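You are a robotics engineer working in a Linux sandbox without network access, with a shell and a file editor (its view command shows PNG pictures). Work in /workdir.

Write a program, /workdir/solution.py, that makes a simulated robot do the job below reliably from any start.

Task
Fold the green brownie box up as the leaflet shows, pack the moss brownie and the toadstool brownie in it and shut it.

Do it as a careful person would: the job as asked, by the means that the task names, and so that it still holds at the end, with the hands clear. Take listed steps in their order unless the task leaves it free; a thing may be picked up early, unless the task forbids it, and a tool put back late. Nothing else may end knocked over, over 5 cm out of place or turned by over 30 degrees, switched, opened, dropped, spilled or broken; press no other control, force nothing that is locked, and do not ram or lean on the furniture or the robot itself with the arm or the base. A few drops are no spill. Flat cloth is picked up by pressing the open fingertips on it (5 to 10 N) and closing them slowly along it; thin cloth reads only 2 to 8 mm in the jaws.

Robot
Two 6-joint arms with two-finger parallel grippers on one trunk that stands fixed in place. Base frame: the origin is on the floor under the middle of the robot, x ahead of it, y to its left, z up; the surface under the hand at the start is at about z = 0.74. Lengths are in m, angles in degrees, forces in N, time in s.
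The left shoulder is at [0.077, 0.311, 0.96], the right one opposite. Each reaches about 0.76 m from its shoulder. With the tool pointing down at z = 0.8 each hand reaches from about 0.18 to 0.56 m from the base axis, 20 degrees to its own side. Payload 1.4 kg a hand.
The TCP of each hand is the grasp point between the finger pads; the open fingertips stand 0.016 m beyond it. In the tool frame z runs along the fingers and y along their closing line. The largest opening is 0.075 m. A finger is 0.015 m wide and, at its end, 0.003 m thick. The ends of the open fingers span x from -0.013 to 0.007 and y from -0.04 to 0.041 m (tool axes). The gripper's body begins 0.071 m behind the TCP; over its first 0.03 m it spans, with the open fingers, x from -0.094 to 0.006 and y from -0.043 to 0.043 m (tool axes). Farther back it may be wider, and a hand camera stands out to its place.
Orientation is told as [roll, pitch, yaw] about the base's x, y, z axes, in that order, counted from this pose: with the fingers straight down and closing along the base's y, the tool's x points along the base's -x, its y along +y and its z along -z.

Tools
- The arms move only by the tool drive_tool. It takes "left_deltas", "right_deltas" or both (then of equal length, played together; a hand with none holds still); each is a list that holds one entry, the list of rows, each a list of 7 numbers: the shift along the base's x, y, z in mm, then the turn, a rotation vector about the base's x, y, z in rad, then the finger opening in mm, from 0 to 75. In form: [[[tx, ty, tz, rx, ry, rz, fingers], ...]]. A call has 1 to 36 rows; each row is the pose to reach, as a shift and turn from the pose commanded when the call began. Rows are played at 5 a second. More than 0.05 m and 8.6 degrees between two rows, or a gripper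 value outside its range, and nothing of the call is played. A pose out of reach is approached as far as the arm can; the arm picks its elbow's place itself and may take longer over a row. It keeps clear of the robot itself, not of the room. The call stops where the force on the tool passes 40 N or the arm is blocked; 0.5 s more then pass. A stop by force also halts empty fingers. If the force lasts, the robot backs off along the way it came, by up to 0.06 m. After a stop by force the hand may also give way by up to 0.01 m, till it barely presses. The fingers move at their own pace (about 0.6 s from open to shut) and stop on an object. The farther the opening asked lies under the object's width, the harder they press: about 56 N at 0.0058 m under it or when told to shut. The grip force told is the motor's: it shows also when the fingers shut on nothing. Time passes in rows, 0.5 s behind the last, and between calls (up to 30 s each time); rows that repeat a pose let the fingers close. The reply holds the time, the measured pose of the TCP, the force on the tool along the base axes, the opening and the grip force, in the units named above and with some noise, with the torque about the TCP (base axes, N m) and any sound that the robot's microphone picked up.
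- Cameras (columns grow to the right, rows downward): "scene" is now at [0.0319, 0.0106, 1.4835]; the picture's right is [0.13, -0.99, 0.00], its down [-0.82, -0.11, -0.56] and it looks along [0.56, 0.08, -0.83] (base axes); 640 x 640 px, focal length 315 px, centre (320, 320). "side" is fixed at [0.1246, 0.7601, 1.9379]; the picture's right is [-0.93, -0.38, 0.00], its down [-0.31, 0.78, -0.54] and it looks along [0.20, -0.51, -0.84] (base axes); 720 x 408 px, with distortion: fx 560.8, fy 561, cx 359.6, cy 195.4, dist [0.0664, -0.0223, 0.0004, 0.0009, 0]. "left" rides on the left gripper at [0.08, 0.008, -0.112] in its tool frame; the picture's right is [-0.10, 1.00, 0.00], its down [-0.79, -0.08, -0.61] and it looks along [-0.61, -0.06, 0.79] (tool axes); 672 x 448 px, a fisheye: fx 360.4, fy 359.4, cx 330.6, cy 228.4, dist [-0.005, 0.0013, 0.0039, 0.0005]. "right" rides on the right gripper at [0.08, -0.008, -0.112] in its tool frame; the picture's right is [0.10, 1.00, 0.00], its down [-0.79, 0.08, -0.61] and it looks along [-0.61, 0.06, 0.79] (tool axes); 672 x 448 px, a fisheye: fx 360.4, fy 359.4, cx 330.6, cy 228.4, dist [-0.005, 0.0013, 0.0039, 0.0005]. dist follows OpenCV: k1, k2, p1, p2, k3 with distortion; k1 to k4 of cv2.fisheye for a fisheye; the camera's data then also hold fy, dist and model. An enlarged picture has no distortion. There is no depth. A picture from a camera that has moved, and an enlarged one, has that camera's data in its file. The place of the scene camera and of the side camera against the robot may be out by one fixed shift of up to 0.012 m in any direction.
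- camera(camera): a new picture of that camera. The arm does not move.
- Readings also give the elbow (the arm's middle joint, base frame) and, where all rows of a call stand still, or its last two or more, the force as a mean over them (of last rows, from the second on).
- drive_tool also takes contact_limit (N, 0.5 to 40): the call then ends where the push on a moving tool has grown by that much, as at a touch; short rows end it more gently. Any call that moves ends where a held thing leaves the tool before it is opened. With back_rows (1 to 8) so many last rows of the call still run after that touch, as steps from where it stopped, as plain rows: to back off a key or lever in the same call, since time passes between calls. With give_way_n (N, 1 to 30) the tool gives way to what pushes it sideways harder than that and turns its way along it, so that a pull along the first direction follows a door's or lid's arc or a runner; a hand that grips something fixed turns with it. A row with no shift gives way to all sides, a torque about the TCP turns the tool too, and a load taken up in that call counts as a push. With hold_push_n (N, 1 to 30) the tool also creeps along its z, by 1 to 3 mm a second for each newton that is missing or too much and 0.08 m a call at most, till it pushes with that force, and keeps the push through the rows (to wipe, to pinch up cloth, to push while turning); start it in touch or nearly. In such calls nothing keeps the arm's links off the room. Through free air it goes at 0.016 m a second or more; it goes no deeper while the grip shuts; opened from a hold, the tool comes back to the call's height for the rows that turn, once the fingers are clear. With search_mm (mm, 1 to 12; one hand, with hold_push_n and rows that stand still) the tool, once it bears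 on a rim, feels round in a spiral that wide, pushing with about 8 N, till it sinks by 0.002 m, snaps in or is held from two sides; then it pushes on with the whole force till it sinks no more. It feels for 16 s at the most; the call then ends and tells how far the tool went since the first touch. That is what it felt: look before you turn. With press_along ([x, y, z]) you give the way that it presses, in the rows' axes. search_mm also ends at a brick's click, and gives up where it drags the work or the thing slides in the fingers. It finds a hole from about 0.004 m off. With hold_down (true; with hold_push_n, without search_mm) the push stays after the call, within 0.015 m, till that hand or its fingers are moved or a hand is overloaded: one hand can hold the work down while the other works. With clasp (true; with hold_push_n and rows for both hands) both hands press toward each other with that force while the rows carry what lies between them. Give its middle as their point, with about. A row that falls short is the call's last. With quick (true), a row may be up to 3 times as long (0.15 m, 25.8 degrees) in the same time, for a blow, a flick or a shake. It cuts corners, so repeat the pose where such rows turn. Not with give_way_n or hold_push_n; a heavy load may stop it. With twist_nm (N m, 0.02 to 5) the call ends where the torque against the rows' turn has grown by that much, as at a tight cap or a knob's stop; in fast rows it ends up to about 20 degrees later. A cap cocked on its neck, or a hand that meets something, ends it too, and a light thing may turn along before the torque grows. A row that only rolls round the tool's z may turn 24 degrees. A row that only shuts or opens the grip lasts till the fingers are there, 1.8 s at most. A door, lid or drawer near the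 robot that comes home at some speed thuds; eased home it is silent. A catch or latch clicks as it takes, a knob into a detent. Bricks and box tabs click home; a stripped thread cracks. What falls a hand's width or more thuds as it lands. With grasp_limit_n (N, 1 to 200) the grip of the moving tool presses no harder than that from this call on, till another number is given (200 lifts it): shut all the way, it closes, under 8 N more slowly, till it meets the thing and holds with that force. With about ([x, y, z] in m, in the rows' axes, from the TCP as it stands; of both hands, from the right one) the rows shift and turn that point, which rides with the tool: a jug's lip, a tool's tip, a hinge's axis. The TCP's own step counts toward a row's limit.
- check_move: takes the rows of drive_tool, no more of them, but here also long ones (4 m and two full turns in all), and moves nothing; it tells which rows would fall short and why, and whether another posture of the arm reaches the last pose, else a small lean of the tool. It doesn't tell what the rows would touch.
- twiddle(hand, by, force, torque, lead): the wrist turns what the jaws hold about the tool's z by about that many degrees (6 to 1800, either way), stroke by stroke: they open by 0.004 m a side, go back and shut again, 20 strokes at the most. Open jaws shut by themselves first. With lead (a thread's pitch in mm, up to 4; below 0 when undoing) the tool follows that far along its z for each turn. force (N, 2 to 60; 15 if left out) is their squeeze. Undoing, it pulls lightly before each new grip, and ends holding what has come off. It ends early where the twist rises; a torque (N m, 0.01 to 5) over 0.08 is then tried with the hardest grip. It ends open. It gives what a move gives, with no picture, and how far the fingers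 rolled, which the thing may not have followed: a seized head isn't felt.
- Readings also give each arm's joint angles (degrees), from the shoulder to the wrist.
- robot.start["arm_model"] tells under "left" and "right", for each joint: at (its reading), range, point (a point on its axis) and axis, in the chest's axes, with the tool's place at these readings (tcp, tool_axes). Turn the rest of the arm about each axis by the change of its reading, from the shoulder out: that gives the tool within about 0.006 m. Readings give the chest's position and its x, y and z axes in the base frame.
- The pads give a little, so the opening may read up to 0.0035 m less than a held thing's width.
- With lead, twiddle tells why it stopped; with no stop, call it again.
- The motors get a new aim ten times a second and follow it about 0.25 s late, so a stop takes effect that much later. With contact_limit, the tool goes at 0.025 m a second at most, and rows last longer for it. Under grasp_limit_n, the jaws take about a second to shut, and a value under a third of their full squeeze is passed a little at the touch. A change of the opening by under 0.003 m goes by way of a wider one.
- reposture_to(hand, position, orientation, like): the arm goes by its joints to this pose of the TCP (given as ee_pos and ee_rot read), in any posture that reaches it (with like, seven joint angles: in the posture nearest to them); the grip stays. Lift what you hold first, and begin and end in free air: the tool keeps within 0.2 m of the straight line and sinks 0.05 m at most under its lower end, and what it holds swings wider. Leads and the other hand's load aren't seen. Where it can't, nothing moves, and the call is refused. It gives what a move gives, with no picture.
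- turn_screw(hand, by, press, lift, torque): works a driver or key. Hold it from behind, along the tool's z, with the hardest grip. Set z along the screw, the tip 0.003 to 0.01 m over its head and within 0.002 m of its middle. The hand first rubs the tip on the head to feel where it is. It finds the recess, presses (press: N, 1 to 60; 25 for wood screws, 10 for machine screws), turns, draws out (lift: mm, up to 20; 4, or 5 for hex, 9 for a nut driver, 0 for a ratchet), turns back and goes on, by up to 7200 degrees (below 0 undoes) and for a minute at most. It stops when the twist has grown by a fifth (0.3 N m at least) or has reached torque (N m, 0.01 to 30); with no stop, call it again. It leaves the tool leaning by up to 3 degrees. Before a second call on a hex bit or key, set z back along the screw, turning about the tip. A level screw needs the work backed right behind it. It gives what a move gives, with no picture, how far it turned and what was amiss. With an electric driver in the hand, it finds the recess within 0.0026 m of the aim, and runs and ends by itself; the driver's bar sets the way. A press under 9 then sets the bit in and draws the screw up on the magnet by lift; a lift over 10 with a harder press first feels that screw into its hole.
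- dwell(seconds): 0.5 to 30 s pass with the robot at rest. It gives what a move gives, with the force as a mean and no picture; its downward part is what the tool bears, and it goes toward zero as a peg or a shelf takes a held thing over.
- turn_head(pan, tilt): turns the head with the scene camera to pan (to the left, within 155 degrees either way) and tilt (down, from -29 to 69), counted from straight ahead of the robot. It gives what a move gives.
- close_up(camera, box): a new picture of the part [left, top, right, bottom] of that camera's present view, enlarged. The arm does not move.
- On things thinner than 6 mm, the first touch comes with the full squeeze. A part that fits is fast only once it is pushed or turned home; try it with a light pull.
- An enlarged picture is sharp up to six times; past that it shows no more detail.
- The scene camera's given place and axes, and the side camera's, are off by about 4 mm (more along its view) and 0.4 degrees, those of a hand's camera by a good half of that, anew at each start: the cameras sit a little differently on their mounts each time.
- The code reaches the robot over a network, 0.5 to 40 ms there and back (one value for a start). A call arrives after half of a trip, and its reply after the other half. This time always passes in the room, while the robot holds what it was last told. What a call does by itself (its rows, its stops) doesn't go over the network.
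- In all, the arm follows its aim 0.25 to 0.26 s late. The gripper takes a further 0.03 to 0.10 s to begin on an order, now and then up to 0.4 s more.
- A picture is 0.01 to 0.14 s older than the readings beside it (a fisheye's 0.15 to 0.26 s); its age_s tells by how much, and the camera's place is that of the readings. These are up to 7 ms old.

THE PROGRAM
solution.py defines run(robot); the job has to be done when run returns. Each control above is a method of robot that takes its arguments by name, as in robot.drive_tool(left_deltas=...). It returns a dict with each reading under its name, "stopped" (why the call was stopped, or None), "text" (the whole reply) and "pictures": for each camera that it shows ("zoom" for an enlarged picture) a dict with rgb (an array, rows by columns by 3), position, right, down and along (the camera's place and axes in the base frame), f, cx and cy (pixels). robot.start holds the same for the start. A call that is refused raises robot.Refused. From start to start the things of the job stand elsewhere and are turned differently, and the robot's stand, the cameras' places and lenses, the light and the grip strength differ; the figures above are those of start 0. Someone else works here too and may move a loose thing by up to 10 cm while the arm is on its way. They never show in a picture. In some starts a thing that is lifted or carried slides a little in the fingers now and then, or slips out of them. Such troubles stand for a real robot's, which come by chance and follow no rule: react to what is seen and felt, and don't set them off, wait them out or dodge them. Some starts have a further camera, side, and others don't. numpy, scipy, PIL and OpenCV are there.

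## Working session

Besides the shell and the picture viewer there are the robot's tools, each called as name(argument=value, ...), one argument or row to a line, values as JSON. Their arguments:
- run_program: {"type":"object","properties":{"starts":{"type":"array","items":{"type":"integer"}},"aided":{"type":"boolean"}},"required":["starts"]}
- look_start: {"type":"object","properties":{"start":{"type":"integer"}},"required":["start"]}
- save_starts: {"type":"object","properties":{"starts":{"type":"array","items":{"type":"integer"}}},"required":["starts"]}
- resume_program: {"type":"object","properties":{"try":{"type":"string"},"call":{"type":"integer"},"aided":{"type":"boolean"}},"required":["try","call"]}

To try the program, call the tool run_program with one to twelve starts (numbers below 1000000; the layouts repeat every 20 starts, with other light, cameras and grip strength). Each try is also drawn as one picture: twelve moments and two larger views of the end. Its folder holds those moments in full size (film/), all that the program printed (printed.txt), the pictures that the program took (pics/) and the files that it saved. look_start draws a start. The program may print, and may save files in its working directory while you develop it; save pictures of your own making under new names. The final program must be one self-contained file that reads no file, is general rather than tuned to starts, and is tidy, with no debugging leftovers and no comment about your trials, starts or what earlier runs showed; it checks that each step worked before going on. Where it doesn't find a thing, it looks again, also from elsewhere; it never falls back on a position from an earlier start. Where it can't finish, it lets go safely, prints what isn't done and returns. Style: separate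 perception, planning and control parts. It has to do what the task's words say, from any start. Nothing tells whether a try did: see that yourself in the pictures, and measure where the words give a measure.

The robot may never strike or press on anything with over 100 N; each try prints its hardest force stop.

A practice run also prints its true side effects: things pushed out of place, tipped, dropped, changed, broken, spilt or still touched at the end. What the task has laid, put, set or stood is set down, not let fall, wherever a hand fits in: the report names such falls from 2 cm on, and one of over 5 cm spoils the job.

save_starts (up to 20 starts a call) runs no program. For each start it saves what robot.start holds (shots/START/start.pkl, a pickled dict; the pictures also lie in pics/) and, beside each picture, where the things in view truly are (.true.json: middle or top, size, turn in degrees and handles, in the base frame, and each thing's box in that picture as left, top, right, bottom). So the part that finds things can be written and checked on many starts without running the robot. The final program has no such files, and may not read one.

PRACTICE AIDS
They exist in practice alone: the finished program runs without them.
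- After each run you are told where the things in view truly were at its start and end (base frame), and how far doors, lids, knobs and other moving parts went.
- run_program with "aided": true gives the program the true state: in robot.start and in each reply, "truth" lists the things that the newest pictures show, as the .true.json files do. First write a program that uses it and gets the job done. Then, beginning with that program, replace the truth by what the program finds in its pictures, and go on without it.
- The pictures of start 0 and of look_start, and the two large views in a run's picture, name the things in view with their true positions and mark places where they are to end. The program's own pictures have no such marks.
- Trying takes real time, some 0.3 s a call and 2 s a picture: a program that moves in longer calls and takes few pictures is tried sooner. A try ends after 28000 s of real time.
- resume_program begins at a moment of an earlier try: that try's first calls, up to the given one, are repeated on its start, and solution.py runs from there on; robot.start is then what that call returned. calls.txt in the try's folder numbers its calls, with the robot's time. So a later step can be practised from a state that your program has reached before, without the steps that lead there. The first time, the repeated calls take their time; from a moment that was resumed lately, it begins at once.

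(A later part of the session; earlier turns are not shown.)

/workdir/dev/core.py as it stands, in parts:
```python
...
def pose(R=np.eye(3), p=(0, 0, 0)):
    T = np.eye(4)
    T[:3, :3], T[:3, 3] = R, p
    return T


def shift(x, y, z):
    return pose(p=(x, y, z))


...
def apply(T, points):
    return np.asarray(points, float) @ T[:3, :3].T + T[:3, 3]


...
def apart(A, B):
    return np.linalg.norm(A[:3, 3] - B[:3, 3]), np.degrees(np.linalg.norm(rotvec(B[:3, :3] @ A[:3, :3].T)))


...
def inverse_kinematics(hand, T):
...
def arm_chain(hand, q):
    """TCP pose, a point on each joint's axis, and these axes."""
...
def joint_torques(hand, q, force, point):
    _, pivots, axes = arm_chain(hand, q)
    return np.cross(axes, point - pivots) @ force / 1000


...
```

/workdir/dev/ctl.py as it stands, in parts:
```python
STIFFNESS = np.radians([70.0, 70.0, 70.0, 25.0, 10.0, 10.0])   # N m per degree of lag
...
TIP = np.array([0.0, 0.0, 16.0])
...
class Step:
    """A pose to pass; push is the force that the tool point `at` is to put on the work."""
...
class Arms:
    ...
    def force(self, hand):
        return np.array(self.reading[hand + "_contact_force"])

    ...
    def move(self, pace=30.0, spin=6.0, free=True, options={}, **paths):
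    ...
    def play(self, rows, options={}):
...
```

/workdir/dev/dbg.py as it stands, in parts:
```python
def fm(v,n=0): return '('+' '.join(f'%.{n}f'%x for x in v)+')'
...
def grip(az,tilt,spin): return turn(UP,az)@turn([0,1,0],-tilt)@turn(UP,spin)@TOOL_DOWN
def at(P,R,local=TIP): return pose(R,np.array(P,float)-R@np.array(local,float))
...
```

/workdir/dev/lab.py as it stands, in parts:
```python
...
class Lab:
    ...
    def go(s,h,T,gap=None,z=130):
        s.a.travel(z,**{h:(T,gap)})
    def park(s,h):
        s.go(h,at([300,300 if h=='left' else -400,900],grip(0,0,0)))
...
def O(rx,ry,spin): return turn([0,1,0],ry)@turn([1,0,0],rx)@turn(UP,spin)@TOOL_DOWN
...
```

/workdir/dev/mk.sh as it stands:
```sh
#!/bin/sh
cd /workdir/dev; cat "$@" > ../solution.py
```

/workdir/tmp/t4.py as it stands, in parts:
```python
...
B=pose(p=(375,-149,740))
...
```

```bash
cd /workdir/dev; cat ctl.py dbg.py lab.py e16.py
```

```text
STIFFNESS = np.radians([70.0, 70.0, 70.0, 25.0, 10.0, 10.0])   # N m per degree of lag
DEAD_BAND = np.array([0.35, 1.2, 1.0, 0.9, 0.8, 0.7])
MOST_LAG = 9.0
TIP = np.array([0.0, 0.0, 16.0])


class Blocked(Exception):
    pass


class Step:
    """A pose to pass; push is the force that the tool point `at` is to put on the work."""

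    def __init__(self, T, gap=None, push=(0, 0, 0), at=TIP, rows=1):
        self.T, self.gap, self.push, self.at, self.rows = T, gap, np.asarray(push, float), np.asarray(at, float), rows


class Arms:
    def __init__(self, robot):
        self.robot, self.reading = robot, robot.start
        self.aim = {h: self.pose(h) for h in HANDS}
        self.jaws = {h: self.gap(h) for h in HANDS}
        self.push = {h: np.zeros(3) for h in HANDS}
        self.band = {h: {1: DEAD_BAND.copy(), -1: -DEAD_BAND} for h in HANDS}
        self.calls, self.carrying = 0, False

    def call(self, name, **arguments):
        reply = getattr(self.robot, name)(**arguments)
        self.calls += 1
        if "left_ee_pos" in reply:
            self.reading = reply
        return reply

    def pose(self, hand):
        R = Rotation.from_euler("xyz", self.reading[hand + "_ee_rot"], degrees=True).as_matrix() @ TOOL_DOWN
        return pose(R, 1000 * np.array(self.reading[hand + "_ee_pos"]))

    def gap(self, hand):
        return 1000 * self.reading[hand + "_finger_gap"]

    def force(self, hand):
        return np.array(self.reading[hand + "_contact_force"])

    def _rows(self, hand, steps, pace, spin):
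        T, gap, push = self.pose(hand), self.jaws[hand], self.push[hand]
        rest = inverse_kinematics(hand, T)
        low, high = self.band[hand][-1], self.band[hand][1]
        lead = np.clip(inverse_kinematics(hand, self.aim[hand]) - rest, low, high) * (not push.any())
        rows, way, since = [], np.zeros(6), np.zeros(6)
        for step in steps:
            distance, angle = apart(T, step.T)
            count = int(max(step.rows, np.ceil(distance / pace), np.ceil(angle / spin)))
            end_gap = gap if step.gap is None else step.gap
            for s in np.arange(1, count + 1) / count:
                here = blend(T, step.T, s)
                q = inverse_kinematics(hand, here)
                moves = np.abs(q - rest) > 0.12
                since = np.where(moves, since * (np.sign(q - rest) == way) + np.abs(q - rest), since)
                way = np.where(moves, np.sign(q - rest), way)
                lead = np.where(moves, np.where(q > rest, high, low), lead)
                rest = np.where(moves, q, rest)
                load = joint_torques(hand, q, push + (step.push - push) * s, apply(here, step.at)) / STIFFNESS
                load *= min(1.0, MOST_LAG / (np.abs(load).max() + 1e-9))
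                rows.append((arm_chain(hand, q + lead + load)[0], gap + (end_gap - gap) * s))
            T, gap, push = step.T, end_gap, step.push
        self.push[hand] = push
        return rows, way * (since > 0.12)

    def _learn(self, hand, way, before):
        q = inverse_kinematics(hand, self.pose(hand))
        lag = inverse_kinematics(hand, self.aim[hand]) - q
        for j in np.flatnonzero(way):
            side = int(way[j])
            band = self.band[hand][side]
            if abs(q[j] - before[j]) > 0.12 or side * lag[j] > side * band[j]:
                band[j] += 0.6 * (side * np.clip(side * lag[j], 0, 2.2 * DEAD_BAND[j]) - band[j])

    def move(self, pace=30.0, spin=6.0, free=True, options={}, **paths):
        planned = {h: self._rows(h, steps, pace, spin) for h, steps in paths.items()}
        before = {h: inverse_kinematics(h, self.pose(h)) for h in paths}
        reply = self.play({h: rows for h, (rows, _) in planned.items()}, options)
        for h, (_, way) in planned.items():
            if free and not self.push[h].any():
                self._learn(h, way, before[h])
        return reply

    def route(self, hand, T, height, gap=None):
        """Steps that rise to the height over the table, cross by the joints and come down to T."""
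        def raised(X, level):
            return leaned_within_reach(hand, shift(0, 0, max(0, level - apply(X, TIP)[2])) @ X, TIP)

        def column(X):
            foot = apply(X, TIP)[2]
            return [raised(X, z) for z in np.arange(TABLE + height, foot + 5, -30)[::-1]]

        up, down = column(self.pose(hand)), column(T)[::-1] + [T]
        first, last = (inverse_kinematics(hand, X) for X in ((up or [self.pose(hand)])[-1], down[0]))
        spans = np.array(apart(arm_chain(hand, first)[0], down[0])) / [44, 8]
        count = int(np.ceil(max(1, *spans, abs(last[5] - first[5] - last[0] + first[0]) / 8)))
        across = [raised(arm_chain(hand, first + (last - first) * s)[0], TABLE + height)
                  for s in np.arange(1, count) / count]
        return [Step(X) for X in up] + [Step(X, gap) for X in across + down]

    def travel(self, height, **goals):
        """goals: hand -> (pose, opening)."""
        routes = {h: self.route(h, T, height, gap) for h, (T, gap) in goals.items()}
        return self.move(pace=46, spin=8.2, **routes)

    def play(self, rows, options={}):
        length = max(map(len, rows.values()))
        timeline = []
        for k in range(length):
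            timeline += self._bridged({h: r[min(k, len(r) - 1)] for h, r in rows.items()}, timeline and timeline[-1])
        while timeline:
            chunk, timeline, wanted = timeline[:36], timeline[36:], {h: (self.aim[h], self.jaws[h]) for h in HANDS}
            deltas = {h + "_deltas": [[self._delta(h, *row[h]) for row in chunk]] for h in chunk[0]}
            reply = self.call("drive_tool", **deltas, **options)
            cut = reply["stopped"] or next((k + ": " + str(reply[k]) for k in reply if "out of reach" in k), None)
            for h in chunk[0]:
                self.aim[h], self.jaws[h] = chunk[-1][h]
            if not cut:
                continue
            self.aim = {h: self.pose(h) for h in HANDS}
            if "held thing left" not in cut or self.carrying:
                self.push = {h: np.zeros(3) for h in HANDS}
                raise Blocked(cut)
            rest = chunk[int(re.search(r"row (\d+)", cut).group(1)) - 1:] + timeline
            rest = [{**wanted, **row} for row in rest]
            timeline = self._bridged(rest[0]) + rest[1:]
        return reply

    def _bridged(self, row, start=None):
        start = start or {h: (self.aim[h], self.jaws[h]) for h in row}
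        spans = np.array([apart(start[h][0], row[h][0]) for h in row])
        parts = int(np.ceil(max(1, (spans / [48.0, 8.3]).max())))
        return [{h: (blend(start[h][0], row[h][0], i / parts), row[h][1]) for h in row} for i in range(1, parts + 1)]

    def _delta(self, hand, T, gap):
        A = self.aim[hand]
        return [*map(float, T[:3, 3] - A[:3, 3]), *map(float, rotvec(T[:3, :3] @ A[:3, :3].T)),
                float(np.clip(gap, 0, 75))]


def fm(v,n=0): return '('+' '.join(f'%.{n}f'%x for x in v)+')'
def tr(r):
    t=r.get('truth',[])
    return t['things'] if isinstance(t,dict) else t
def short(r):
    o=[]
    for t in tr(r):
        if t['name']=='green brownie box': o.insert(0,f"box{fm(np.array(t['centre'])*1000)}y{(t['yaw'])%360-180:.0f}t{t['tilt']}")
        elif t['name'].startswith('green') and abs(t.get('now',0))>0.7: o.append(''.join(w[0] for w in t['name'].split()[3:])+f"={t['now']:.0f}")
    return ' '.join(o)
def true_box(r):
    for t in tr(r):
        if t['name']=='green brownie box': return pose(turn(UP,t['yaw']-180),[t['centre'][0]*1000,t['centre'][1]*1000,740])
def grip(az,tilt,spin): return turn(UP,az)@turn([0,1,0],-tilt)@turn(UP,spin)@TOOL_DOWN
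def at(P,R,local=TIP): return pose(R,np.array(P,float)-R@np.array(local,float))
class Spy:
    def __init__(s,a): s.a=a; s.cam={}
    def zoom(s,P,half=60,cam='side'):
        if cam not in s.cam: s.cam[cam]=s.a.call('camera',camera=cam)['pictures'][cam]
        p=s.cam[cam]; d=np.array(P)/1000-p['position']; z=d@p['along']
        u,v=p['cx']+p['f']*(d@p['right'])/z, p['cy']+p['f']*(d@p['down'])/z; H,W=p['rgb'].shape[:2]
        u=int(np.clip(u,half,W-half)); v=int(np.clip(v,half,H-half))
        return s.a.call('close_up',camera=cam,box=[u-half,v-half,u+half,v+half])
import pickle


class Lab:
    def __init__(s,robot):
        print(list(robot.start)[:40]) if 'left_ee_pos' not in robot.start else 0
        s.a=Arms(robot); s.spy=Spy(s.a); s.B=true_box(robot.start); s.ang={}; s.log=[]; s.cam='side' if 'side' in robot.start.get('pictures',{}) else 'scene'
        if len(robot.start.get('pictures',{}))<3:
            s.B=pose(p=(370,-170,740)); s.look('resume')
    def snap(s,cam,tag=''):
        a=s.a; r=a.call('camera',camera=cam); s.take(r)
        s.log.append(dict(cam=cam,tag=tag,call=a.calls,pic={k:v for k,v in r['pictures'][cam].items() if k!='rgb'},B=s.B,ang=dict(s.ang),T={h:a.pose(h) for h in HANDS},gap={h:a.gap(h) for h in HANDS},aim=dict(a.aim),force={h:a.force(h) for h in HANDS}))
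        pickle.dump(s.log,open('log.pkl','wb'))
    def look(s,tag='',P=(0,0,30),half=70):
        r=s.spy.zoom(apply(s.B,P),half,s.cam); s.take(r)
        print(s.a.calls,tag,short(r),'L',fm(s.a.force('left')),'R',fm(s.a.force('right')))
    def take(s,r):
        B=true_box(r)
        if B is not None: s.B=B
        for t in tr(r):
            if 'now' in t and t['name'].startswith('green'): s.ang[t['name'][18:].replace('left','far').replace('right','near').replace('lid w','w').replace('lid f','f')]=t['now']
    def go(s,h,T,gap=None,z=130):
        s.a.travel(z,**{h:(T,gap)})
    def park(s,h):
        s.go(h,at([300,300 if h=='left' else -400,900],grip(0,0,0)))
    def hold(s,h,P,R,gap=0,f=18):
        a=s.a; s.go(h,s.B@shift(0,0,25)@at(P,R),gap)
        a.move(**{h:[Step(s.B@shift(0,0,16)@at(P,R))]})
        a.move(**{h:[Step(s.B@shift(0,0,-8)@at(P,R),rows=4)]},free=False)
        a.move(**{h:[Step(a.pose(h),push=[0,0,-f],rows=8)]})
    def lift(s,h,dz=110):
        a=s.a; T=a.pose(h); a.move(**{h:[Step(T,rows=4),Step(shift(0,0,dz)@T)]},free=False)
    def drag(s,h,G,P=(0,-30,0),R=None):
        a=s.a; s.hold(h,P,grip(0,0,0) if R is None else R,75,12); T2=G@inv(s.B)@a.pose(h); d=T2[:3,3]-a.pose(h)[:3,3]; d[2]=0
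        f=[0,0,-12]+6*d/np.linalg.norm(d); C=T2; es=[]
        a.move(**{h:[Step(a.pose(h),push=f),Step(C,push=f)]},pace=15)
        for k in range(5):
            P=a.pose(h); e=(T2-P)[:3,3]*[1,1,0]; w=np.degrees(rotvec(T2[:3,:3]@P[:3,:3].T)[2]); es.append(fm([*e[:2],w]))
            if np.linalg.norm(e)<5 and abs(w)<1.5: break
            C=shift(*e)@about(C[:3,3],UP,w)@C; a.move(**{h:[Step(C,push=f,rows=2)]},pace=15)
        s.lift(h,40); s.look('dragged'+''.join(es))
    def flip(s,h,name,L,spin,v,pinch=20,push=20,roll=33):
        a=s.a; F=s.B@crease_frame(name)@shift(0,v,-1.5); ax=-F[:3,1]
        R=turn([0,1,0],5)@turn(UP,spin)@TOOL_DOWN; k=np.sign(R[0,1]); g=min(75,L+16); tout=[0,k*g/2,16]
        s.go(h,F@at([L+5,0,25],R,tout),g,100)
        s.snap(h,'flip '+name)
        for z in (14,8): a.move(**{h:[Step(F@at([L+5,0,z],R,tout))]})
        a.move(**{h:[Step(F@at([L+5,0,3],R,tout)),Step(F@at([L+5,0,2],R,tout),push=[0,0,-push],at=tout,rows=6)]})
        ms=[]
        for i in range(30):
            M=(np.array(a.reading[h+'_moment'])-np.cross(a.pose(h)[:3,2]*.016,a.force(h)))@ax; ms.append(M)
            if M<max(ms)-0.4*a.force(h)[2]*g/1000: break
            A=a.aim[h]; a.play({h:[(about(apply(A,TIP),ax,0.6)@A,g)]})
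        a.play({h:[(a.aim[h],L-12)]},dict(grasp_limit_n=pinch)); print(name,'level',fm(ms[-4:],2),len(ms),'gap %.1f'%a.gap(h),a.reading[h+'_grip_force'])
        T=a.pose(h); tin=[0,-k*a.gap(h)/2,16]; piv=apply(T,tin)
        a.move(**{h:[Step(about(piv,ax,d)@T,push=[0,0,-push],at=tin) for d in np.linspace(0,roll,7)[1:]]},spin=8); g=a.gap(h)
        a.play({h:[(a.aim[h],75)]*3}); s.lift(h,50); s.snap(h,'flipped '+name); s.look('flipped %.1f'%g,apply(inv(s.B),F[:3,3]))
        if s.ang.get(name,9)<6.5: s.flip(h,name,L,spin,v,pinch,push,roll)
def O(rx,ry,spin): return turn([0,1,0],ry)@turn([1,0,0],rx)@turn(UP,spin)@TOOL_DOWN
def pad(P,R,d,g): return at(P,R,[0,np.sign(R[:,1]@d)*g/2,16])
OTHER={'left':'right','right':'left'}
def side(s,name,h,RR,v,HP,HR,goal=156,wait=15):
    a=s.a; top=goal-4; sx=PANELS[name][1][0]
    def arc(d,r=48,f=0):
        R=RR(d); g=float(np.interp(d,[30,90],[75,28])); c,n=np.cos(np.radians(d)),np.sin(np.radians(d))
        return Step(s.B@pad([sx*(71.5+r*c),v,r*n+2.5],R,[sx,0,0],g),g,push=f*s.B[:3,:3]@[-sx*n,0,c])
    s.go(h,shift(0,0,25)@arc(0,76).T,75,100)
    s.hold(OTHER[h],HP,HR); s.look('held'); s.snap(h,'held '+name)
    a.move(**{h:[Step(shift(0,0,10)@arc(0,74).T)]}); a.move(**{h:[arc(1,73)]})
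    a.move(pace=8,free=False,**{h:[arc(4,45)]+[arc(d,f=4) for d in np.linspace(10,top,15)]+[arc(top,f=5)]*2}); s.look('top')
    for k in range(2):
        s.snap(h,'top '+name); e=goal-s.ang[name]
        if abs(e)>2: top+=0.8*e; a.move(free=False,**{h:[arc(top,f=5)]*2})
    a.call('dwell',seconds=wait); s.look('waited %.0f'%top)
    a.move(pace=15,free=False,**{h:[arc(d,r=52) for d in np.linspace(top,85,6)]+[Step(shift(0,0,50)@arc(85).T,50)]}); s.snap(h,'up '+name); s.look('back')
    s.lift(OTHER[h])
def ear_pose(B,name,a,lean=83,r=42,depth=24):
    sx=-1 if 'near' in name else 1; sd=name.split()[0]+' side'
    P=panel_poses(B,{sd:lean,name:a})[name]; sy=PANELS[name][1][1]
    Z=np.array([-sx,0,0.]); X=np.array([0,sx*sy,0.])
    return P@at([sx*(132.5-depth),sy*(68.3+r),1.5],np.c_[X,np.cross(Z,X),Z])
def ear(s,name,top=150,wait=20,h='right',r=42,depth=20):
    a=s.a; sd=name.split()[0]+' side'; lean=s.ang.get(sd,90); d0=0 if name=='far front ear' else -12
    E=lambda d,dp=depth,ln=lean:ear_pose(s.B,name,d,ln,r,dp)
    out=shift(*(s.B[:3,0]*PANELS[sd][1][0]*r*np.sin(np.radians(d0-s.ang.get(name,0)))))
    s.go(h,out@E(d0,-15),44,110); s.snap(h,'above '+name)
    a.move(**{h:[Step(out@E(d0))]}); a.play({h:[(a.aim[h],0)]*2},dict(grasp_limit_n=30)); g=a.gap(h)
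    a.move(free=False,spin=8,**{h:[Step(E(d,ln=np.interp(d,[0,30],[lean,86]))) for d in np.linspace(d0,top,22)]}); s.snap(h,'top '+name)
    a.call('dwell',seconds=wait); s.look(name+' gap %.1f'%g)
    a.move(free=False,spin=8,**{h:[Step(E(d,ln=np.interp(d,[90,120],[89,86]))) for d in np.linspace(top,90,9)[1:]]})
    a.play({h:[(a.aim[h],24)]*2}); a.move(**{h:[Step(E(90,-30,89))]}); s.snap(h,'off '+name); s.look('off %d'%wait)
def front(s,ry=-25):
    a=s.a; G=lambda B,dp=28,ln=90: side_grip(B,ln,depth=dp)
    s.go('right',G(s.B,-15),36,110); s.go('left',roller(s.B@shift(0,35,22),10,2,45,0,-30,ry=ry).T,0,60); s.snap('right','above side'); s.snap('left','before wall')
    a.move(right=[Step(G(s.B))]); a.play({'right':[(a.aim['right'],0)]*2},dict(grasp_limit_n=200))
    T=a.pose('right'); tilt=about(apply(s.B,[0,-71.5,0]),s.B[:3,0],10); B=s.B.copy()
    a.move(right=[Step(tilt@T,rows=4)],left=[Step(roller(B@shift(0,32,0),14,2,45,0,-30,ry=ry).T,rows=4)],free=False)
    a.move(left=[roller(B,14,2,45,0,-30,ry=ry)],pace=12)
    a.move(right=[Step(T,rows=3),Step(T,push=[0,0,-10],rows=4)],free=False); s.look('down'); B=s.B.copy()
    a.move(left=[roller(B,t,0.2*t,45,0,-30+t/3,f=2,ry=ry) for t in np.linspace(15,90,12)],pace=14,free=False); s.snap('left','wall up'); s.look('up'); B=s.B.copy()
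    seq=[(90,50,45,45),(91,70,41,60),(91,90,35,62),(91,105,30,57),(91,120,24,51),(91,135,18,44),(91,150,12,34)]
    a.move(left=[roller(B,*q,10,f=4,ry=ry) for q in seq],pace=7,spin=4,free=False); s.snap('left','rolled'); s.look('rolled')
    def W(z,g,f=0,B=B): return Step(B@at([10,68.3,z],turn([0,1,0],ry)@TOOL_DOWN),g,push=[0,0,-f],rows=4)
    def rep(t): s.look(t+' gap %.1f %s %s'%(a.gap('left'),fm(apply(inv(B)@a.pose('left'),TIP)),[l for l in a.reading['text'].split('\n') if 'click' in l or 'sound' in l]))
    a.move(left=[W(30,22)],free=False); rep('upright')
    a.move(right=[Step(a.pose('right'),rows=3)],free=False); a.play({'right':[(a.aim['right'],24)]*2}); a.move(right=[Step(G(B,-40))]); rep('let go')
    a.play({'left':[(a.aim['left'],0)]*2},dict(grasp_limit_n=12)); rep('shut'); s.snap('left','shut')
    a.move(left=[Step(a.pose('left'),push=[0,0,-14],rows=5)],free=False); rep('pressed')
    a.move(left=[Step(a.pose('left'),rows=3)],free=False); a.play({'left':[(a.aim['left'],40)]*2}); rep('eased'); s.snap('left','eased')
def side_grip(B,lean,y=-25,tilt=30,depth=28,name='near side'):
    sx=PANELS[name][1][0]; c,n=np.cos(np.radians(tilt)),np.sin(np.radians(tilt))
    Z=np.array([-sx*c,n,0]); X=np.array([-sx*n,-c,0])
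    return panel_poses(B,{name:lean})[name]@at([sx*(134.6-depth),y,1.5],np.c_[X,np.cross(Z,X),Z])
def U(d): return np.array([np.cos(np.radians(d)),np.sin(np.radians(d))])
def roller(B,t1,t23,rho,gap,x=0,d=42,ry=-15,f=0,off=0):
    al=t1+t23; H3=np.array([71.5,1.5])+63.2*U(t1)+6.6*U(t1+t23/2)
    L=H3+61*U(al)-(61-d)*U(max(al,103-rho))+(4+off)*U(al-90)
    R=turn([0,1,0],ry)@turn([1,0,0],-rho)@TOOL_DOWN
    return Step(B@pad([x,*L],R,[0,-1,0],gap),gap,push=f*B[:3,:3]@[0,*U(al+90)])
def straddle(B,z=3,y=-25,tilt=30,x=-55,g=40):
    R=turn([1,0,0],tilt)@turn([0,1,0],-3)@turn(UP,90)@TOOL_DOWN
    return B@pad([x,y,z],R,[1,0,0],g)
def run(robot):
    s=Lab(robot); a=s.a
    for x,name,spin,v in ((415,'near side',-90,25),(372,'far side',90,-25)):
        G=pose(p=(x,-215,740))
        for k in range(2):
            d,r=apart(s.B,G)
            if d>12 or r>3: s.drag('right',G)
        s.flip('right',name,63,spin,v)
    side(s,'far side','right',lambda d:O(20,10,90),-25,[-25,25,3],grip(-60,36,-90))
    s.park('left'); s.go('right',s.B@at([25,-60,100],O(25,5,90)),0)
    side(s,'near side','left',lambda d:O(-35,np.interp(d,[20,110],[-12,-30]),-90),28,[22,-28,3],O(25,4,90))
    s.park('right'); s.hold('left',[10,183,3],grip(-85,40,90)); s.look('held')
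    for n,w in (('near front ear',4),('far front ear',8),('far back ear',12),('near back ear',20)): ear(s,n,wait=w)
    s.lift('left',40); front(s)
```

run_program(
  starts=[19,13],
  aided=true,
)

```text
start 19: the program crashed; ended at 92 s after 65 calls; force stops 0; side effects: bake box is still touched; picture: runs/035_start19/film.png
truly, at the start (base frame, m): green brownie box middle [0.345, -0.189, 0.741], turned -170.0 degrees; moss brownie middle [0.554, 0.114, 0.758], turned 107.0 degrees; green brownie box inside top [0.345, -0.191, 0.743], turned -170.0 degrees; toadstool brownie middle [0.44, 0.079, 0.758], turned 107.0 degrees; cottage door middle [0.408, 0.372, 0.775], turned -90.0 degrees; forked fir half middle [0.458, 0.362, 0.788], turned -90.0 degrees; pointed fir half middle [0.508, 0.362, 0.792], turned -90.0 degrees; wafer ridge roll middle [0.298, 0.32, 0.76], turned 0.0 degrees; green brownie box back wall middle [0.364, -0.291, 0.741], turned to -0.0 degrees (shut 90.0, open 0.0); green brownie box right side middle [0.244, -0.208, 0.741], turned to -0.0 degrees (shut 90.0, open 0.0); green brownie box right back ear middle [0.261, -0.304, 0.741], turned to 0.0 degrees (shut 90.0, open 0.0); marble wafer board middle [0.298, 0.32, 0.748], turned -90.0 degrees; cottage fence middle [0.408, 0.275, 0.771], turned -90.0 degrees; green brownie box left side middle [0.446, -0.17, 0.741], turned to -0.0 degrees (shut 90.0, open 0.0); green brownie box front wall middle [0.326, -0.087, 0.741], turned to -0.0 degrees (shut 90.0, open 0.0); fir drying rack middle [0.458, 0.31, 0.749], turned -90.0 degrees
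truly, at the end (base frame, m): green brownie box middle [0.386, -0.226, 0.741], turned -179.0 degrees; moss brownie middle [0.554, 0.114, 0.758], turned 107.0 degrees; green brownie box inside top [0.386, -0.228, 0.743], turned -179.0 degrees; toadstool brownie middle [0.44, 0.079, 0.758], turned 107.0 degrees; green brownie box left side middle [0.489, -0.225, 0.747], turned to 9.2 degrees (shut 90.0, open 0.0); green brownie box right side middle [0.283, -0.227, 0.747], turned to 9.9 degrees (shut 90.0, open 0.0); green brownie box left back ear middle [0.49, -0.323, 0.747], turned to 0.3 degrees (shut 90.0, open 0.0); green brownie box front wall middle [0.385, -0.123, 0.742], turned to 0.0 degrees (shut 90.0, open 0.0); green brownie box right front ear middle [0.283, -0.13, 0.747], turned to 0.0 degrees (shut 90.0, open 0.0); green brownie box wall top middle [0.385, -0.088, 0.742], turned to 0.0 degrees (shut 90.0, open 0.0); green brownie box left front ear middle [0.488, -0.127, 0.747], turned to -0.0 degrees (shut 90.0, open 0.0); green brownie box right back ear middle [0.285, -0.325, 0.747], turned to 0.3 degrees (shut 90.0, open 0.0); green brownie box back wall middle [0.387, -0.329, 0.742], turned to 0.0 degrees (shut 90.0, open 0.0); green brownie box inner wall middle [0.384, -0.054, 0.742], turned to 0.0 degrees (shut 90.0, open 0.0); green brownie box left lid wing middle [0.479, -0.43, 0.742], turned to 0.1 degrees (shut 90.0, open 0.0); green brownie box lid middle [0.388, -0.427, 0.742], turned to -0.0 degrees (shut 90.0, open 0.0)
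truly, parts that move: green brownie box back wall turns from 90 (shut) to 0 (open) degrees: -0 at the start, -0 to 0.2 on the way, 0 at the end; green brownie box right side turns from 90 (shut) to 0 (open) degrees: -0 at the start, -0 to 35.1 on the way, 9.9 at the end; green brownie box right back ear turns from 90 (shut) to 0 (open) degrees: 0 at the start, 0 to 0.3 on the way, 0.3 at the end; green brownie box left side turns from 90 (shut) to 0 (open) degrees: -0 at the start, -0 to 9.2 on the way, 9.2 at the end; green brownie box front wall turns from 90 (shut) to 0 (open) degrees: -0 at the start, -0 to 0.2 on the way, 0 at the end; green brownie box left back ear turns from 90 (shut) to 0 (open) degrees: 0 at the start, 0 to 0.3 on the way, 0.3 at the end; green brownie box right front ear turns from 90 (shut) to 0 (open) degrees: -0 at the start, -0 to -0 on the way, 0 at the end; green brownie box left front ear turns from 90 (shut) to 0 (open) degrees: -0 at the start, -0 to -0 on the way, -0 at the end
9 dragged(10 1 -1)(0 3 -0) box(400 -209 741)y4t0 L (0 -0 0) R (-0 1 -2)
16 dragged(3 1 -1) box(407 -214 741)y2t0 L (1 -1 -0) R (-0 1 -3)
near side level (0.42 0.41 0.36 -0.58) 12 gap 66.5 15.6
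38 flipped 59.5 box(405 -214 741)y2t0 rs=9 L (-0 -1 -0) R (-0 -0 -2)
46 dragged(-19 -2 -1)(4 2 0) box(378 -217 741)y0t0 rs=10 L (-0 0 1) R (0 0 -2)
far side level (0.99 1.09 0.41 -0.33) 4 gap 68.9 15.9
60 flipped 52.2 box(377 -217 741)y0t0 ls=9 rs=10 L (1 -1 0) R (-1 -1 -2)
Traceback (most recent call last):
  File "solution.py", line 456, in run
    side(s,'far side','right',lambda d:O(20,10,90),-25,[-25,25,3],grip(-60,36,-90))
    ~~~~^^^^^^^^^^^^^^^^^^^^^^^^^^^^^^^^^^^^^^^^^^^^^^^^^^^^^^^^^^^^^^^^^^^^^^^^^^^
  File "solution.py", line 393, in side
    s.hold(OTHER[h],HP,HR); s.look('held'); s.snap(h,'held '+name)
    ~~~~~~^^^^^^^^^^^^^^^^
  File "solution.py", line 355, in hold
    a.move(**{h:[Step(a.pose(h),push=[0,0,-f],rows=8)]})
    ~~~~~~^^^^^^^^^^^^^^^^^^^^^^^^^^^^^^^^^^^^^^^^^^^^^^
  File "solution.py", line 240, in move
    reply = self.play({h: rows for h, (rows, _) in planned.items()}, options)
  File "solution.py", line 285, in play
    raise Blocked(cut)
<run_path>.Blocked: stopped in row 8 (left hand): the arm was blocked; the commanded pose is now the measured one

start 13: the program crashed; ended at 41 s after 30 calls; force stops 1, the hardest at 40 N; side effects: bake box is still touched; picture: runs/035_start13/film.png
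truly, at the start (base frame, m): green brownie box middle [0.447, -0.144, 0.741], turned 179.0 degrees; moss brownie middle [0.452, 0.139, 0.758], turned -88.0 degrees; green brownie box inside top [0.447, -0.145, 0.743], turned 179.0 degrees; toadstool brownie middle [0.572, 0.142, 0.758], turned -88.0 degrees; green brownie box right side middle [0.344, -0.141, 0.741], turned to -0.0 degrees (shut 90.0, open 0.0); green brownie box right back ear middle [0.342, -0.239, 0.741], turned to 0.0 degrees (shut 90.0, open 0.0); green brownie box back wall middle [0.445, -0.247, 0.741], turned to -0.0 degrees (shut 90.0, open 0.0); cottage door middle [0.458, 0.422, 0.775], turned -90.0 degrees; wafer ridge roll middle [0.348, 0.37, 0.76], turned 0.0 degrees; green brownie box right front ear middle [0.347, -0.043, 0.741], turned to -0.0 degrees (shut 90.0, open 0.0); marble wafer board middle [0.348, 0.37, 0.748], turned -90.0 degrees; green brownie box right lid wing middle [0.352, -0.346, 0.741], turned to 0.0 degrees (shut 90.0, open 0.0); forked fir half middle [0.508, 0.412, 0.788], turned -90.0 degrees; green brownie box front wall middle [0.45, -0.04, 0.741], turned to -0.0 degrees (shut 90.0, open 0.0); green brownie box lid middle [0.442, -0.345, 0.741], turned to -0.0 degrees (shut 90.0, open 0.0); green brownie box left side middle [0.55, -0.146, 0.741], turned to -0.0 degrees (shut 90.0, open 0.0)
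truly, at the end (base frame, m): green brownie box middle [0.418, -0.207, 0.741], turned 178.0 degrees; moss brownie middle [0.452, 0.139, 0.758], turned -88.0 degrees; green brownie box inside top [0.418, -0.209, 0.743], turned 178.0 degrees; toadstool brownie middle [0.572, 0.142, 0.758], turned -88.0 degrees; green brownie box right side middle [0.315, -0.204, 0.744], turned to 5.3 degrees (shut 90.0, open 0.0); green brownie box right back ear middle [0.313, -0.302, 0.744], turned to 0.2 degrees (shut 90.0, open 0.0); green brownie box right front ear middle [0.318, -0.107, 0.744], turned to 0.1 degrees (shut 90.0, open 0.0); green brownie box back wall middle [0.416, -0.311, 0.742], turned to 0.1 degrees (shut 90.0, open 0.0); green brownie box front wall middle [0.421, -0.104, 0.742], turned to 0.2 degrees (shut 90.0, open 0.0); green brownie box right lid wing middle [0.322, -0.409, 0.742], turned to 0.1 degrees (shut 90.0, open 0.0); green brownie box wall top middle [0.422, -0.069, 0.742], turned to -0.0 degrees (shut 90.0, open 0.0); green brownie box left side middle [0.522, -0.21, 0.742], turned to 0.2 degrees (shut 90.0, open 0.0); green brownie box lid middle [0.413, -0.409, 0.742], turned to -0.1 degrees (shut 90.0, open 0.0); green brownie box left back ear middle [0.519, -0.308, 0.742], turned to 0.3 degrees (shut 90.0, open 0.0); green brownie box inner wall middle [0.423, -0.035, 0.742], turned to -0.0 degrees (shut 90.0, open 0.0); green brownie box left front ear middle [0.524, -0.113, 0.742], turned to 0.2 degrees (shut 90.0, open 0.0)
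truly, parts that move: green brownie box right side turns from 90 (shut) to 0 (open) degrees: -0 at the start, -0 to 5.3 on the way, 5.3 at the end; green brownie box right back ear turns from 90 (shut) to 0 (open) degrees: 0 at the start, 0 to 0.2 on the way, 0.2 at the end; green brownie box back wall turns from 90 (shut) to 0 (open) degrees: -0 at the start, -0 to 0.1 on the way, 0.1 at the end; green brownie box right front ear turns from 90 (shut) to 0 (open) degrees: -0 at the start, -0 to 0.1 on the way, 0.1 at the end; green brownie box right lid wing turns from 90 (shut) to 0 (open) degrees: 0 at the start, 0 to 0.1 on the way, 0.1 at the end; green brownie box front wall turns from 90 (shut) to 0 (open) degrees: -0 at the start, -0 to 0.2 on the way, 0.2 at the end; green brownie box lid turns from 90 (shut) to 0 (open) degrees: -0 at the start, -0.1 to -0 on the way, -0.1 at the end; green brownie box left side turns from 90 (shut) to 0 (open) degrees: -0 at the start, -0 to 0.2 on the way, 0.2 at the end
9 dragged(-5 1 1)(-3 2 0) box(424 -197 742)y-2t0 L (-0 -0 0) R (0 1 -2)
16 dragged(-3 -0 1) box(419 -207 741)y-2t0 L (-0 -0 0) R (-1 -0 -3)
near side level (0.62 0.60 0.55 -0.05) 8 gap 67.6 16.8
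Traceback (most recent call last):
  File "solution.py", line 455, in run
    s.flip('right',name,63,spin,v)
    ~~~~~~^^^^^^^^^^^^^^^^^^^^^^^^
  File "solution.py", line 381, in flip
    a.move(**{h:[Step(about(piv,ax,d)@T,push=[0,0,-push],at=tin) for d in np.linspace(0,roll,7)[1:]]},spin=8); g=a.gap(h)
    ~~~~~~^^^^^^^^^^^^^^^^^^^^^^^^^^^^^^^^^^^^^^^^^^^^^^^^^^^^^^^^^^^^^^^^^^^^^^^^^^^^^^^^^^^^^^^^^^^^^^^^^^^
  File "solution.py", line 240, in move
    reply = self.play({h: rows for h, (rows, _) in planned.items()}, options)
  File "solution.py", line 285, in play
    raise Blocked(cut)
<run_path>.Blocked: stopped in row 7 (right hand): the force on the tool passed its limit at 40 N (the readings are from after the stop); the commanded pose is now the measured one
```

```bash
cd /workdir; ls runs/035_start19 runs/035_start19/pics | head -50; tail -12 runs/035_start19/calls.txt | cut -c1-600; echo; tail -8 runs/035_start13/calls.txt | cut -c1-600
```

```text
runs/035_start19:
calls.txt
film
film.png
log.pkl
pics
printed.txt
solution.py

runs/035_start19/pics:
000_left.json
000_left.png
000_right.json
000_right.png
000_scene.json
000_scene.png
000_side.json
000_side.png
009_side.json
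009_side.png
010_zoom.json
010_zoom.png
019_zoom.json
019_zoom.png
022_right.json
022_right.png
044_right.json
044_right.png
045_zoom.json
045_zoom.png
055_zoom.json
055_zoom.png
058_right.json
058_right.png
072_right.json
072_right.png
073_zoom.json
073_zoom.png
54 67.8 s drive_tool
55 73.3 s drive_tool
56 75.5 s drive_tool
57 76.8 s drive_tool
58 78.6 s drive_tool
59 78.6 s camera
60 78.6 s close_up
61 81.3 s drive_tool
62 86.9 s drive_tool
63 87.6 s drive_tool
64 88.9 s drive_tool
65 91.5 s drive_tool

23 29.9 s drive_tool
24 30.6 s drive_tool
25 31.4 s drive_tool
26 32.2 s drive_tool
27 33.0 s drive_tool
28 33.7 s drive_tool
29 39.2 s drive_tool
30 41.1 s drive_tool
```

View /workdir/runs/035_start19/film.png

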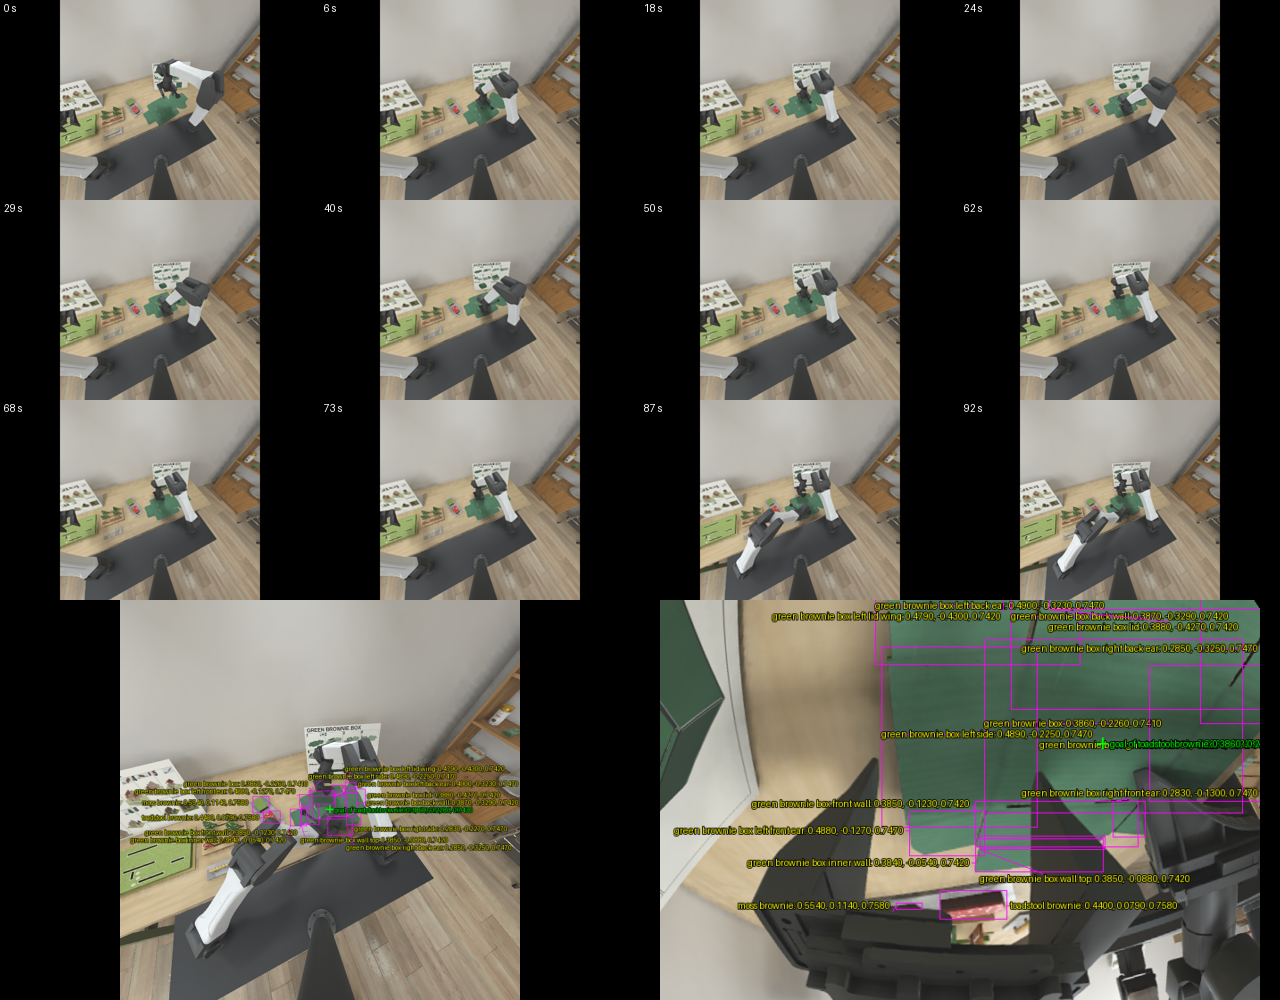

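```bash
cd /workdir/dev; cat > e17.py <<'EOF'
def run(robot):
    s=Lab(robot); a=s.a
    def test(h,P,R):
        s.go(h,s.B@shift(0,0,25)@at(P,R),0)
        a.move(**{h:[Step(s.B@shift(0,0,-3)@at(P,R),rows=4)]},free=False)
        T=a.pose(h); last=''
        global MOST_LAG
        MOST_LAG=30
        for f in range(8,34,2):
            try:
                q=inverse_kinematics(h,T); load=joint_torques(h,q,np.array([0,0,-f]),apply(T,TIP))/STIFFNESS
                A=arm_chain(h,q+load)[0]; a.play({h:[(A,0)]*2})
                prev=last
                last=f"f{f} F{fm(a.force(h))} lag{fm(inverse_kinematics(h,a.aim[h])-inverse_kinematics(h,a.pose(h)),1)} cart{fm(apart(a.aim[h],a.pose(h)))} tip{fm(apply(a.pose(h),TIP)-apply(T,TIP))}"
                if f==12: print('  ',last)
            except Blocked as e:
                print('  ',last,'\n   ->',f,str(e)[:60]); break
        else: print('  ',last)
        a.move(**{h:[Step(a.pose(h),rows=4),Step(shift(0,0,60)@a.pose(h))]},free=False)
    s.park('right')
    test('left',[-25,25,3],grip(-60,36,-90))
    test('left',[-25,25,3],grip(-60,10,0))
    test('left',[0,170,3],grip(-60,45,0))
    s.park('left')
    test('right',[0,0,3],grip(0,0,0))
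    test('right',[22,-28,3],O(25,4,90))
EOF
./mk.sh core.py box.py ctl.py dbg.py lab.py e17.py
```

```text
(no output)
```

run_program(
  starts=[19],
  aided=true,
)

```text
start 19: the program crashed; ended at 16 s after 9 calls; force stops 0; side effects: bake box is still touched; picture: runs/036_start19/film.png
truly, at the start (base frame, m): green brownie box middle [0.345, -0.189, 0.741], turned -170.0 degrees; moss brownie middle [0.554, 0.114, 0.758], turned 107.0 degrees; green brownie box inside top [0.345, -0.191, 0.743], turned -170.0 degrees; toadstool brownie middle [0.44, 0.079, 0.758], turned 107.0 degrees; cottage door middle [0.408, 0.372, 0.775], turned -90.0 degrees; forked fir half middle [0.458, 0.362, 0.788], turned -90.0 degrees; pointed fir half middle [0.508, 0.362, 0.792], turned -90.0 degrees; wafer ridge roll middle [0.298, 0.32, 0.76], turned 0.0 degrees; green brownie box back wall middle [0.364, -0.291, 0.741], turned to -0.0 degrees (shut 90.0, open 0.0); green brownie box right side middle [0.244, -0.208, 0.741], turned to -0.0 degrees (shut 90.0, open 0.0); green brownie box right back ear middle [0.261, -0.304, 0.741], turned to 0.0 degrees (shut 90.0, open 0.0); marble wafer board middle [0.298, 0.32, 0.748], turned -90.0 degrees; cottage fence middle [0.408, 0.275, 0.771], turned -90.0 degrees; green brownie box left side middle [0.446, -0.17, 0.741], turned to -0.0 degrees (shut 90.0, open 0.0); green brownie box front wall middle [0.326, -0.087, 0.741], turned to -0.0 degrees (shut 90.0, open 0.0); fir drying rack middle [0.458, 0.31, 0.749], turned -90.0 degrees
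truly, at the end (base frame, m): green brownie box middle [0.334, -0.175, 0.741], turned -170.0 degrees; moss brownie middle [0.554, 0.114, 0.758], turned 107.0 degrees; green brownie box inside top [0.334, -0.176, 0.743], turned -170.0 degrees; toadstool brownie middle [0.44, 0.079, 0.758], turned 107.0 degrees; green brownie box right side middle [0.232, -0.193, 0.742], turned to 0.1 degrees (shut 90.0, open 0.0); green brownie box right front ear middle [0.215, -0.097, 0.742], turned to 0.0 degrees (shut 90.0, open 0.0); green brownie box front wall middle [0.315, -0.073, 0.741], turned to 0.0 degrees (shut 90.0, open 0.0); green brownie box wall top middle [0.309, -0.039, 0.741], turned to -0.0 degrees (shut 90.0, open 0.0); green brownie box right back ear middle [0.25, -0.289, 0.742], turned to 0.0 degrees (shut 90.0, open 0.0); green brownie box inner wall middle [0.303, -0.005, 0.741], turned to -0.0 degrees (shut 90.0, open 0.0); green brownie box back wall middle [0.352, -0.276, 0.741], turned to -0.0 degrees (shut 90.0, open 0.0); green brownie box left side middle [0.435, -0.156, 0.741], turned to 0.0 degrees (shut 90.0, open 0.0); green brownie box left front ear middle [0.418, -0.06, 0.742], turned to 0.1 degrees (shut 90.0, open 0.0); green brownie box right lid wing middle [0.281, -0.392, 0.741], turned to 0.0 degrees (shut 90.0, open 0.0); green brownie box lid middle [0.369, -0.373, 0.741], turned to 0.0 degrees (shut 90.0, open 0.0); green brownie box lid flap middle [0.386, -0.464, 0.741], turned to 0.0 degrees (shut 90.0, open 0.0)
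truly, parts that move: green brownie box back wall turns from 90 (shut) to 0 (open) degrees: -0 at the start, -0 to -0 on the way, -0 at the end; green brownie box right side turns from 90 (shut) to 0 (open) degrees: -0 at the start, -0 to 0.1 on the way, 0.1 at the end; green brownie box right back ear turns from 90 (shut) to 0 (open) degrees: 0 at the start, 0 to 0 on the way, 0 at the end; green brownie box left side turns from 90 (shut) to 0 (open) degrees: -0 at the start, -0 to -0 on the way, 0 at the end; green brownie box front wall turns from 90 (shut) to 0 (open) degrees: -0 at the start, -0 to -0 on the way, 0 at the end; green brownie box right lid wing turns from 90 (shut) to 0 (open) degrees: 0 at the start, 0 to 0 on the way, 0 at the end; green brownie box lid turns from 90 (shut) to 0 (open) degrees: -0 at the start, -0 to -0 on the way, 0 at the end; green brownie box lid flap turns from 90 (shut) to 0 (open) degrees: -0 at the start, -0 to -0 on the way, 0 at the end
   f12 F(-2 1 15) lag(-0.0 4.7 2.1 5.2 -4.3 1.9) cart(83 13) tip(-0 0 -3)
   f14 F(-2 3 18) lag(0.1 5.6 2.5 5.9 -5.0 2.2) cart(96 15) tip(-1 0 -4) 
   -> 16 left hand out of reach, approached as far as the arm can: ro
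Traceback (most recent call last):
  File "solution.py", line 468, in run
    test('left',[-25,25,3],grip(-60,36,-90))
    ~~~~^^^^^^^^^^^^^^^^^^^^^^^^^^^^^^^^^^^^
  File "solution.py", line 466, in test
    a.move(**{h:[Step(a.pose(h),rows=4),Step(shift(0,0,60)@a.pose(h))]},free=False)
    ~~~~~~^^^^^^^^^^^^^^^^^^^^^^^^^^^^^^^^^^^^^^^^^^^^^^^^^^^^^^^^^^^^^^^^^^^^^^^^^
  File "solution.py", line 240, in move
    reply = self.play({h: rows for h, (rows, _) in planned.items()}, options)
  File "solution.py", line 285, in play
    raise Blocked(cut)
<run_path>.Blocked: left hand out of reach, approached as far as the arm can: row 6 (row 6: the arm would meet the robot's body; short by 0.018 m and 1.0 degrees)
```

```bash
cd /workdir/dev; cat > e17.py <<'EOF'
def run(robot):
    s=Lab(robot); a=s.a
    global MOST_LAG
    MOST_LAG=30
    def test(h,P,R):
        s.go(h,shift(0,0,765)@at(P,R),0)
        a.move(**{h:[Step(shift(0,0,737)@at(P,R),rows=4)]},free=False)
        T=a.pose(h); last=''
        for f in range(8,34,2):
            try:
                q=inverse_kinematics(h,T); load=joint_torques(h,q,np.array([0,0,-f]),apply(T,TIP))/STIFFNESS
                A=arm_chain(h,q+load)[0]; a.play({h:[(A,0)]*2})
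                last=f"f{f} F{fm(a.force(h))} lag{fm(inverse_kinematics(h,a.aim[h])-inverse_kinematics(h,a.pose(h)),1)} cart{fm(apart(a.aim[h],a.pose(h)))} tip{fm(apply(a.pose(h),TIP)-apply(T,TIP))}"
            except Blocked as e:
                print('  ',last,'\n   ->',f,str(e)[:140]); break
        else: print('  ',last)
        try: a.play({h:[(shift(0,0,40)@T,0)]*2})
        except Blocked as e: print('lift',str(e)[:100]); a.play({h:[(shift(20,0,40)@T,0)]*2})
    s.park('right')
    test('left',[352,-190,3],grip(-60,36,-90))
    test('left',[400,-190,3],grip(-60,36,-90))
    test('left',[400,-150,3],grip(-55,15,0))
    test('left',[385,-30,3],grip(-85,40,90))
    s.park('left')
    test('right',[372,-215,3],grip(0,0,0))
    test('right',[394,-243,3],O(25,4,90))
EOF
./mk.sh core.py box.py ctl.py dbg.py lab.py e17.py
```

```text
(no output)
```

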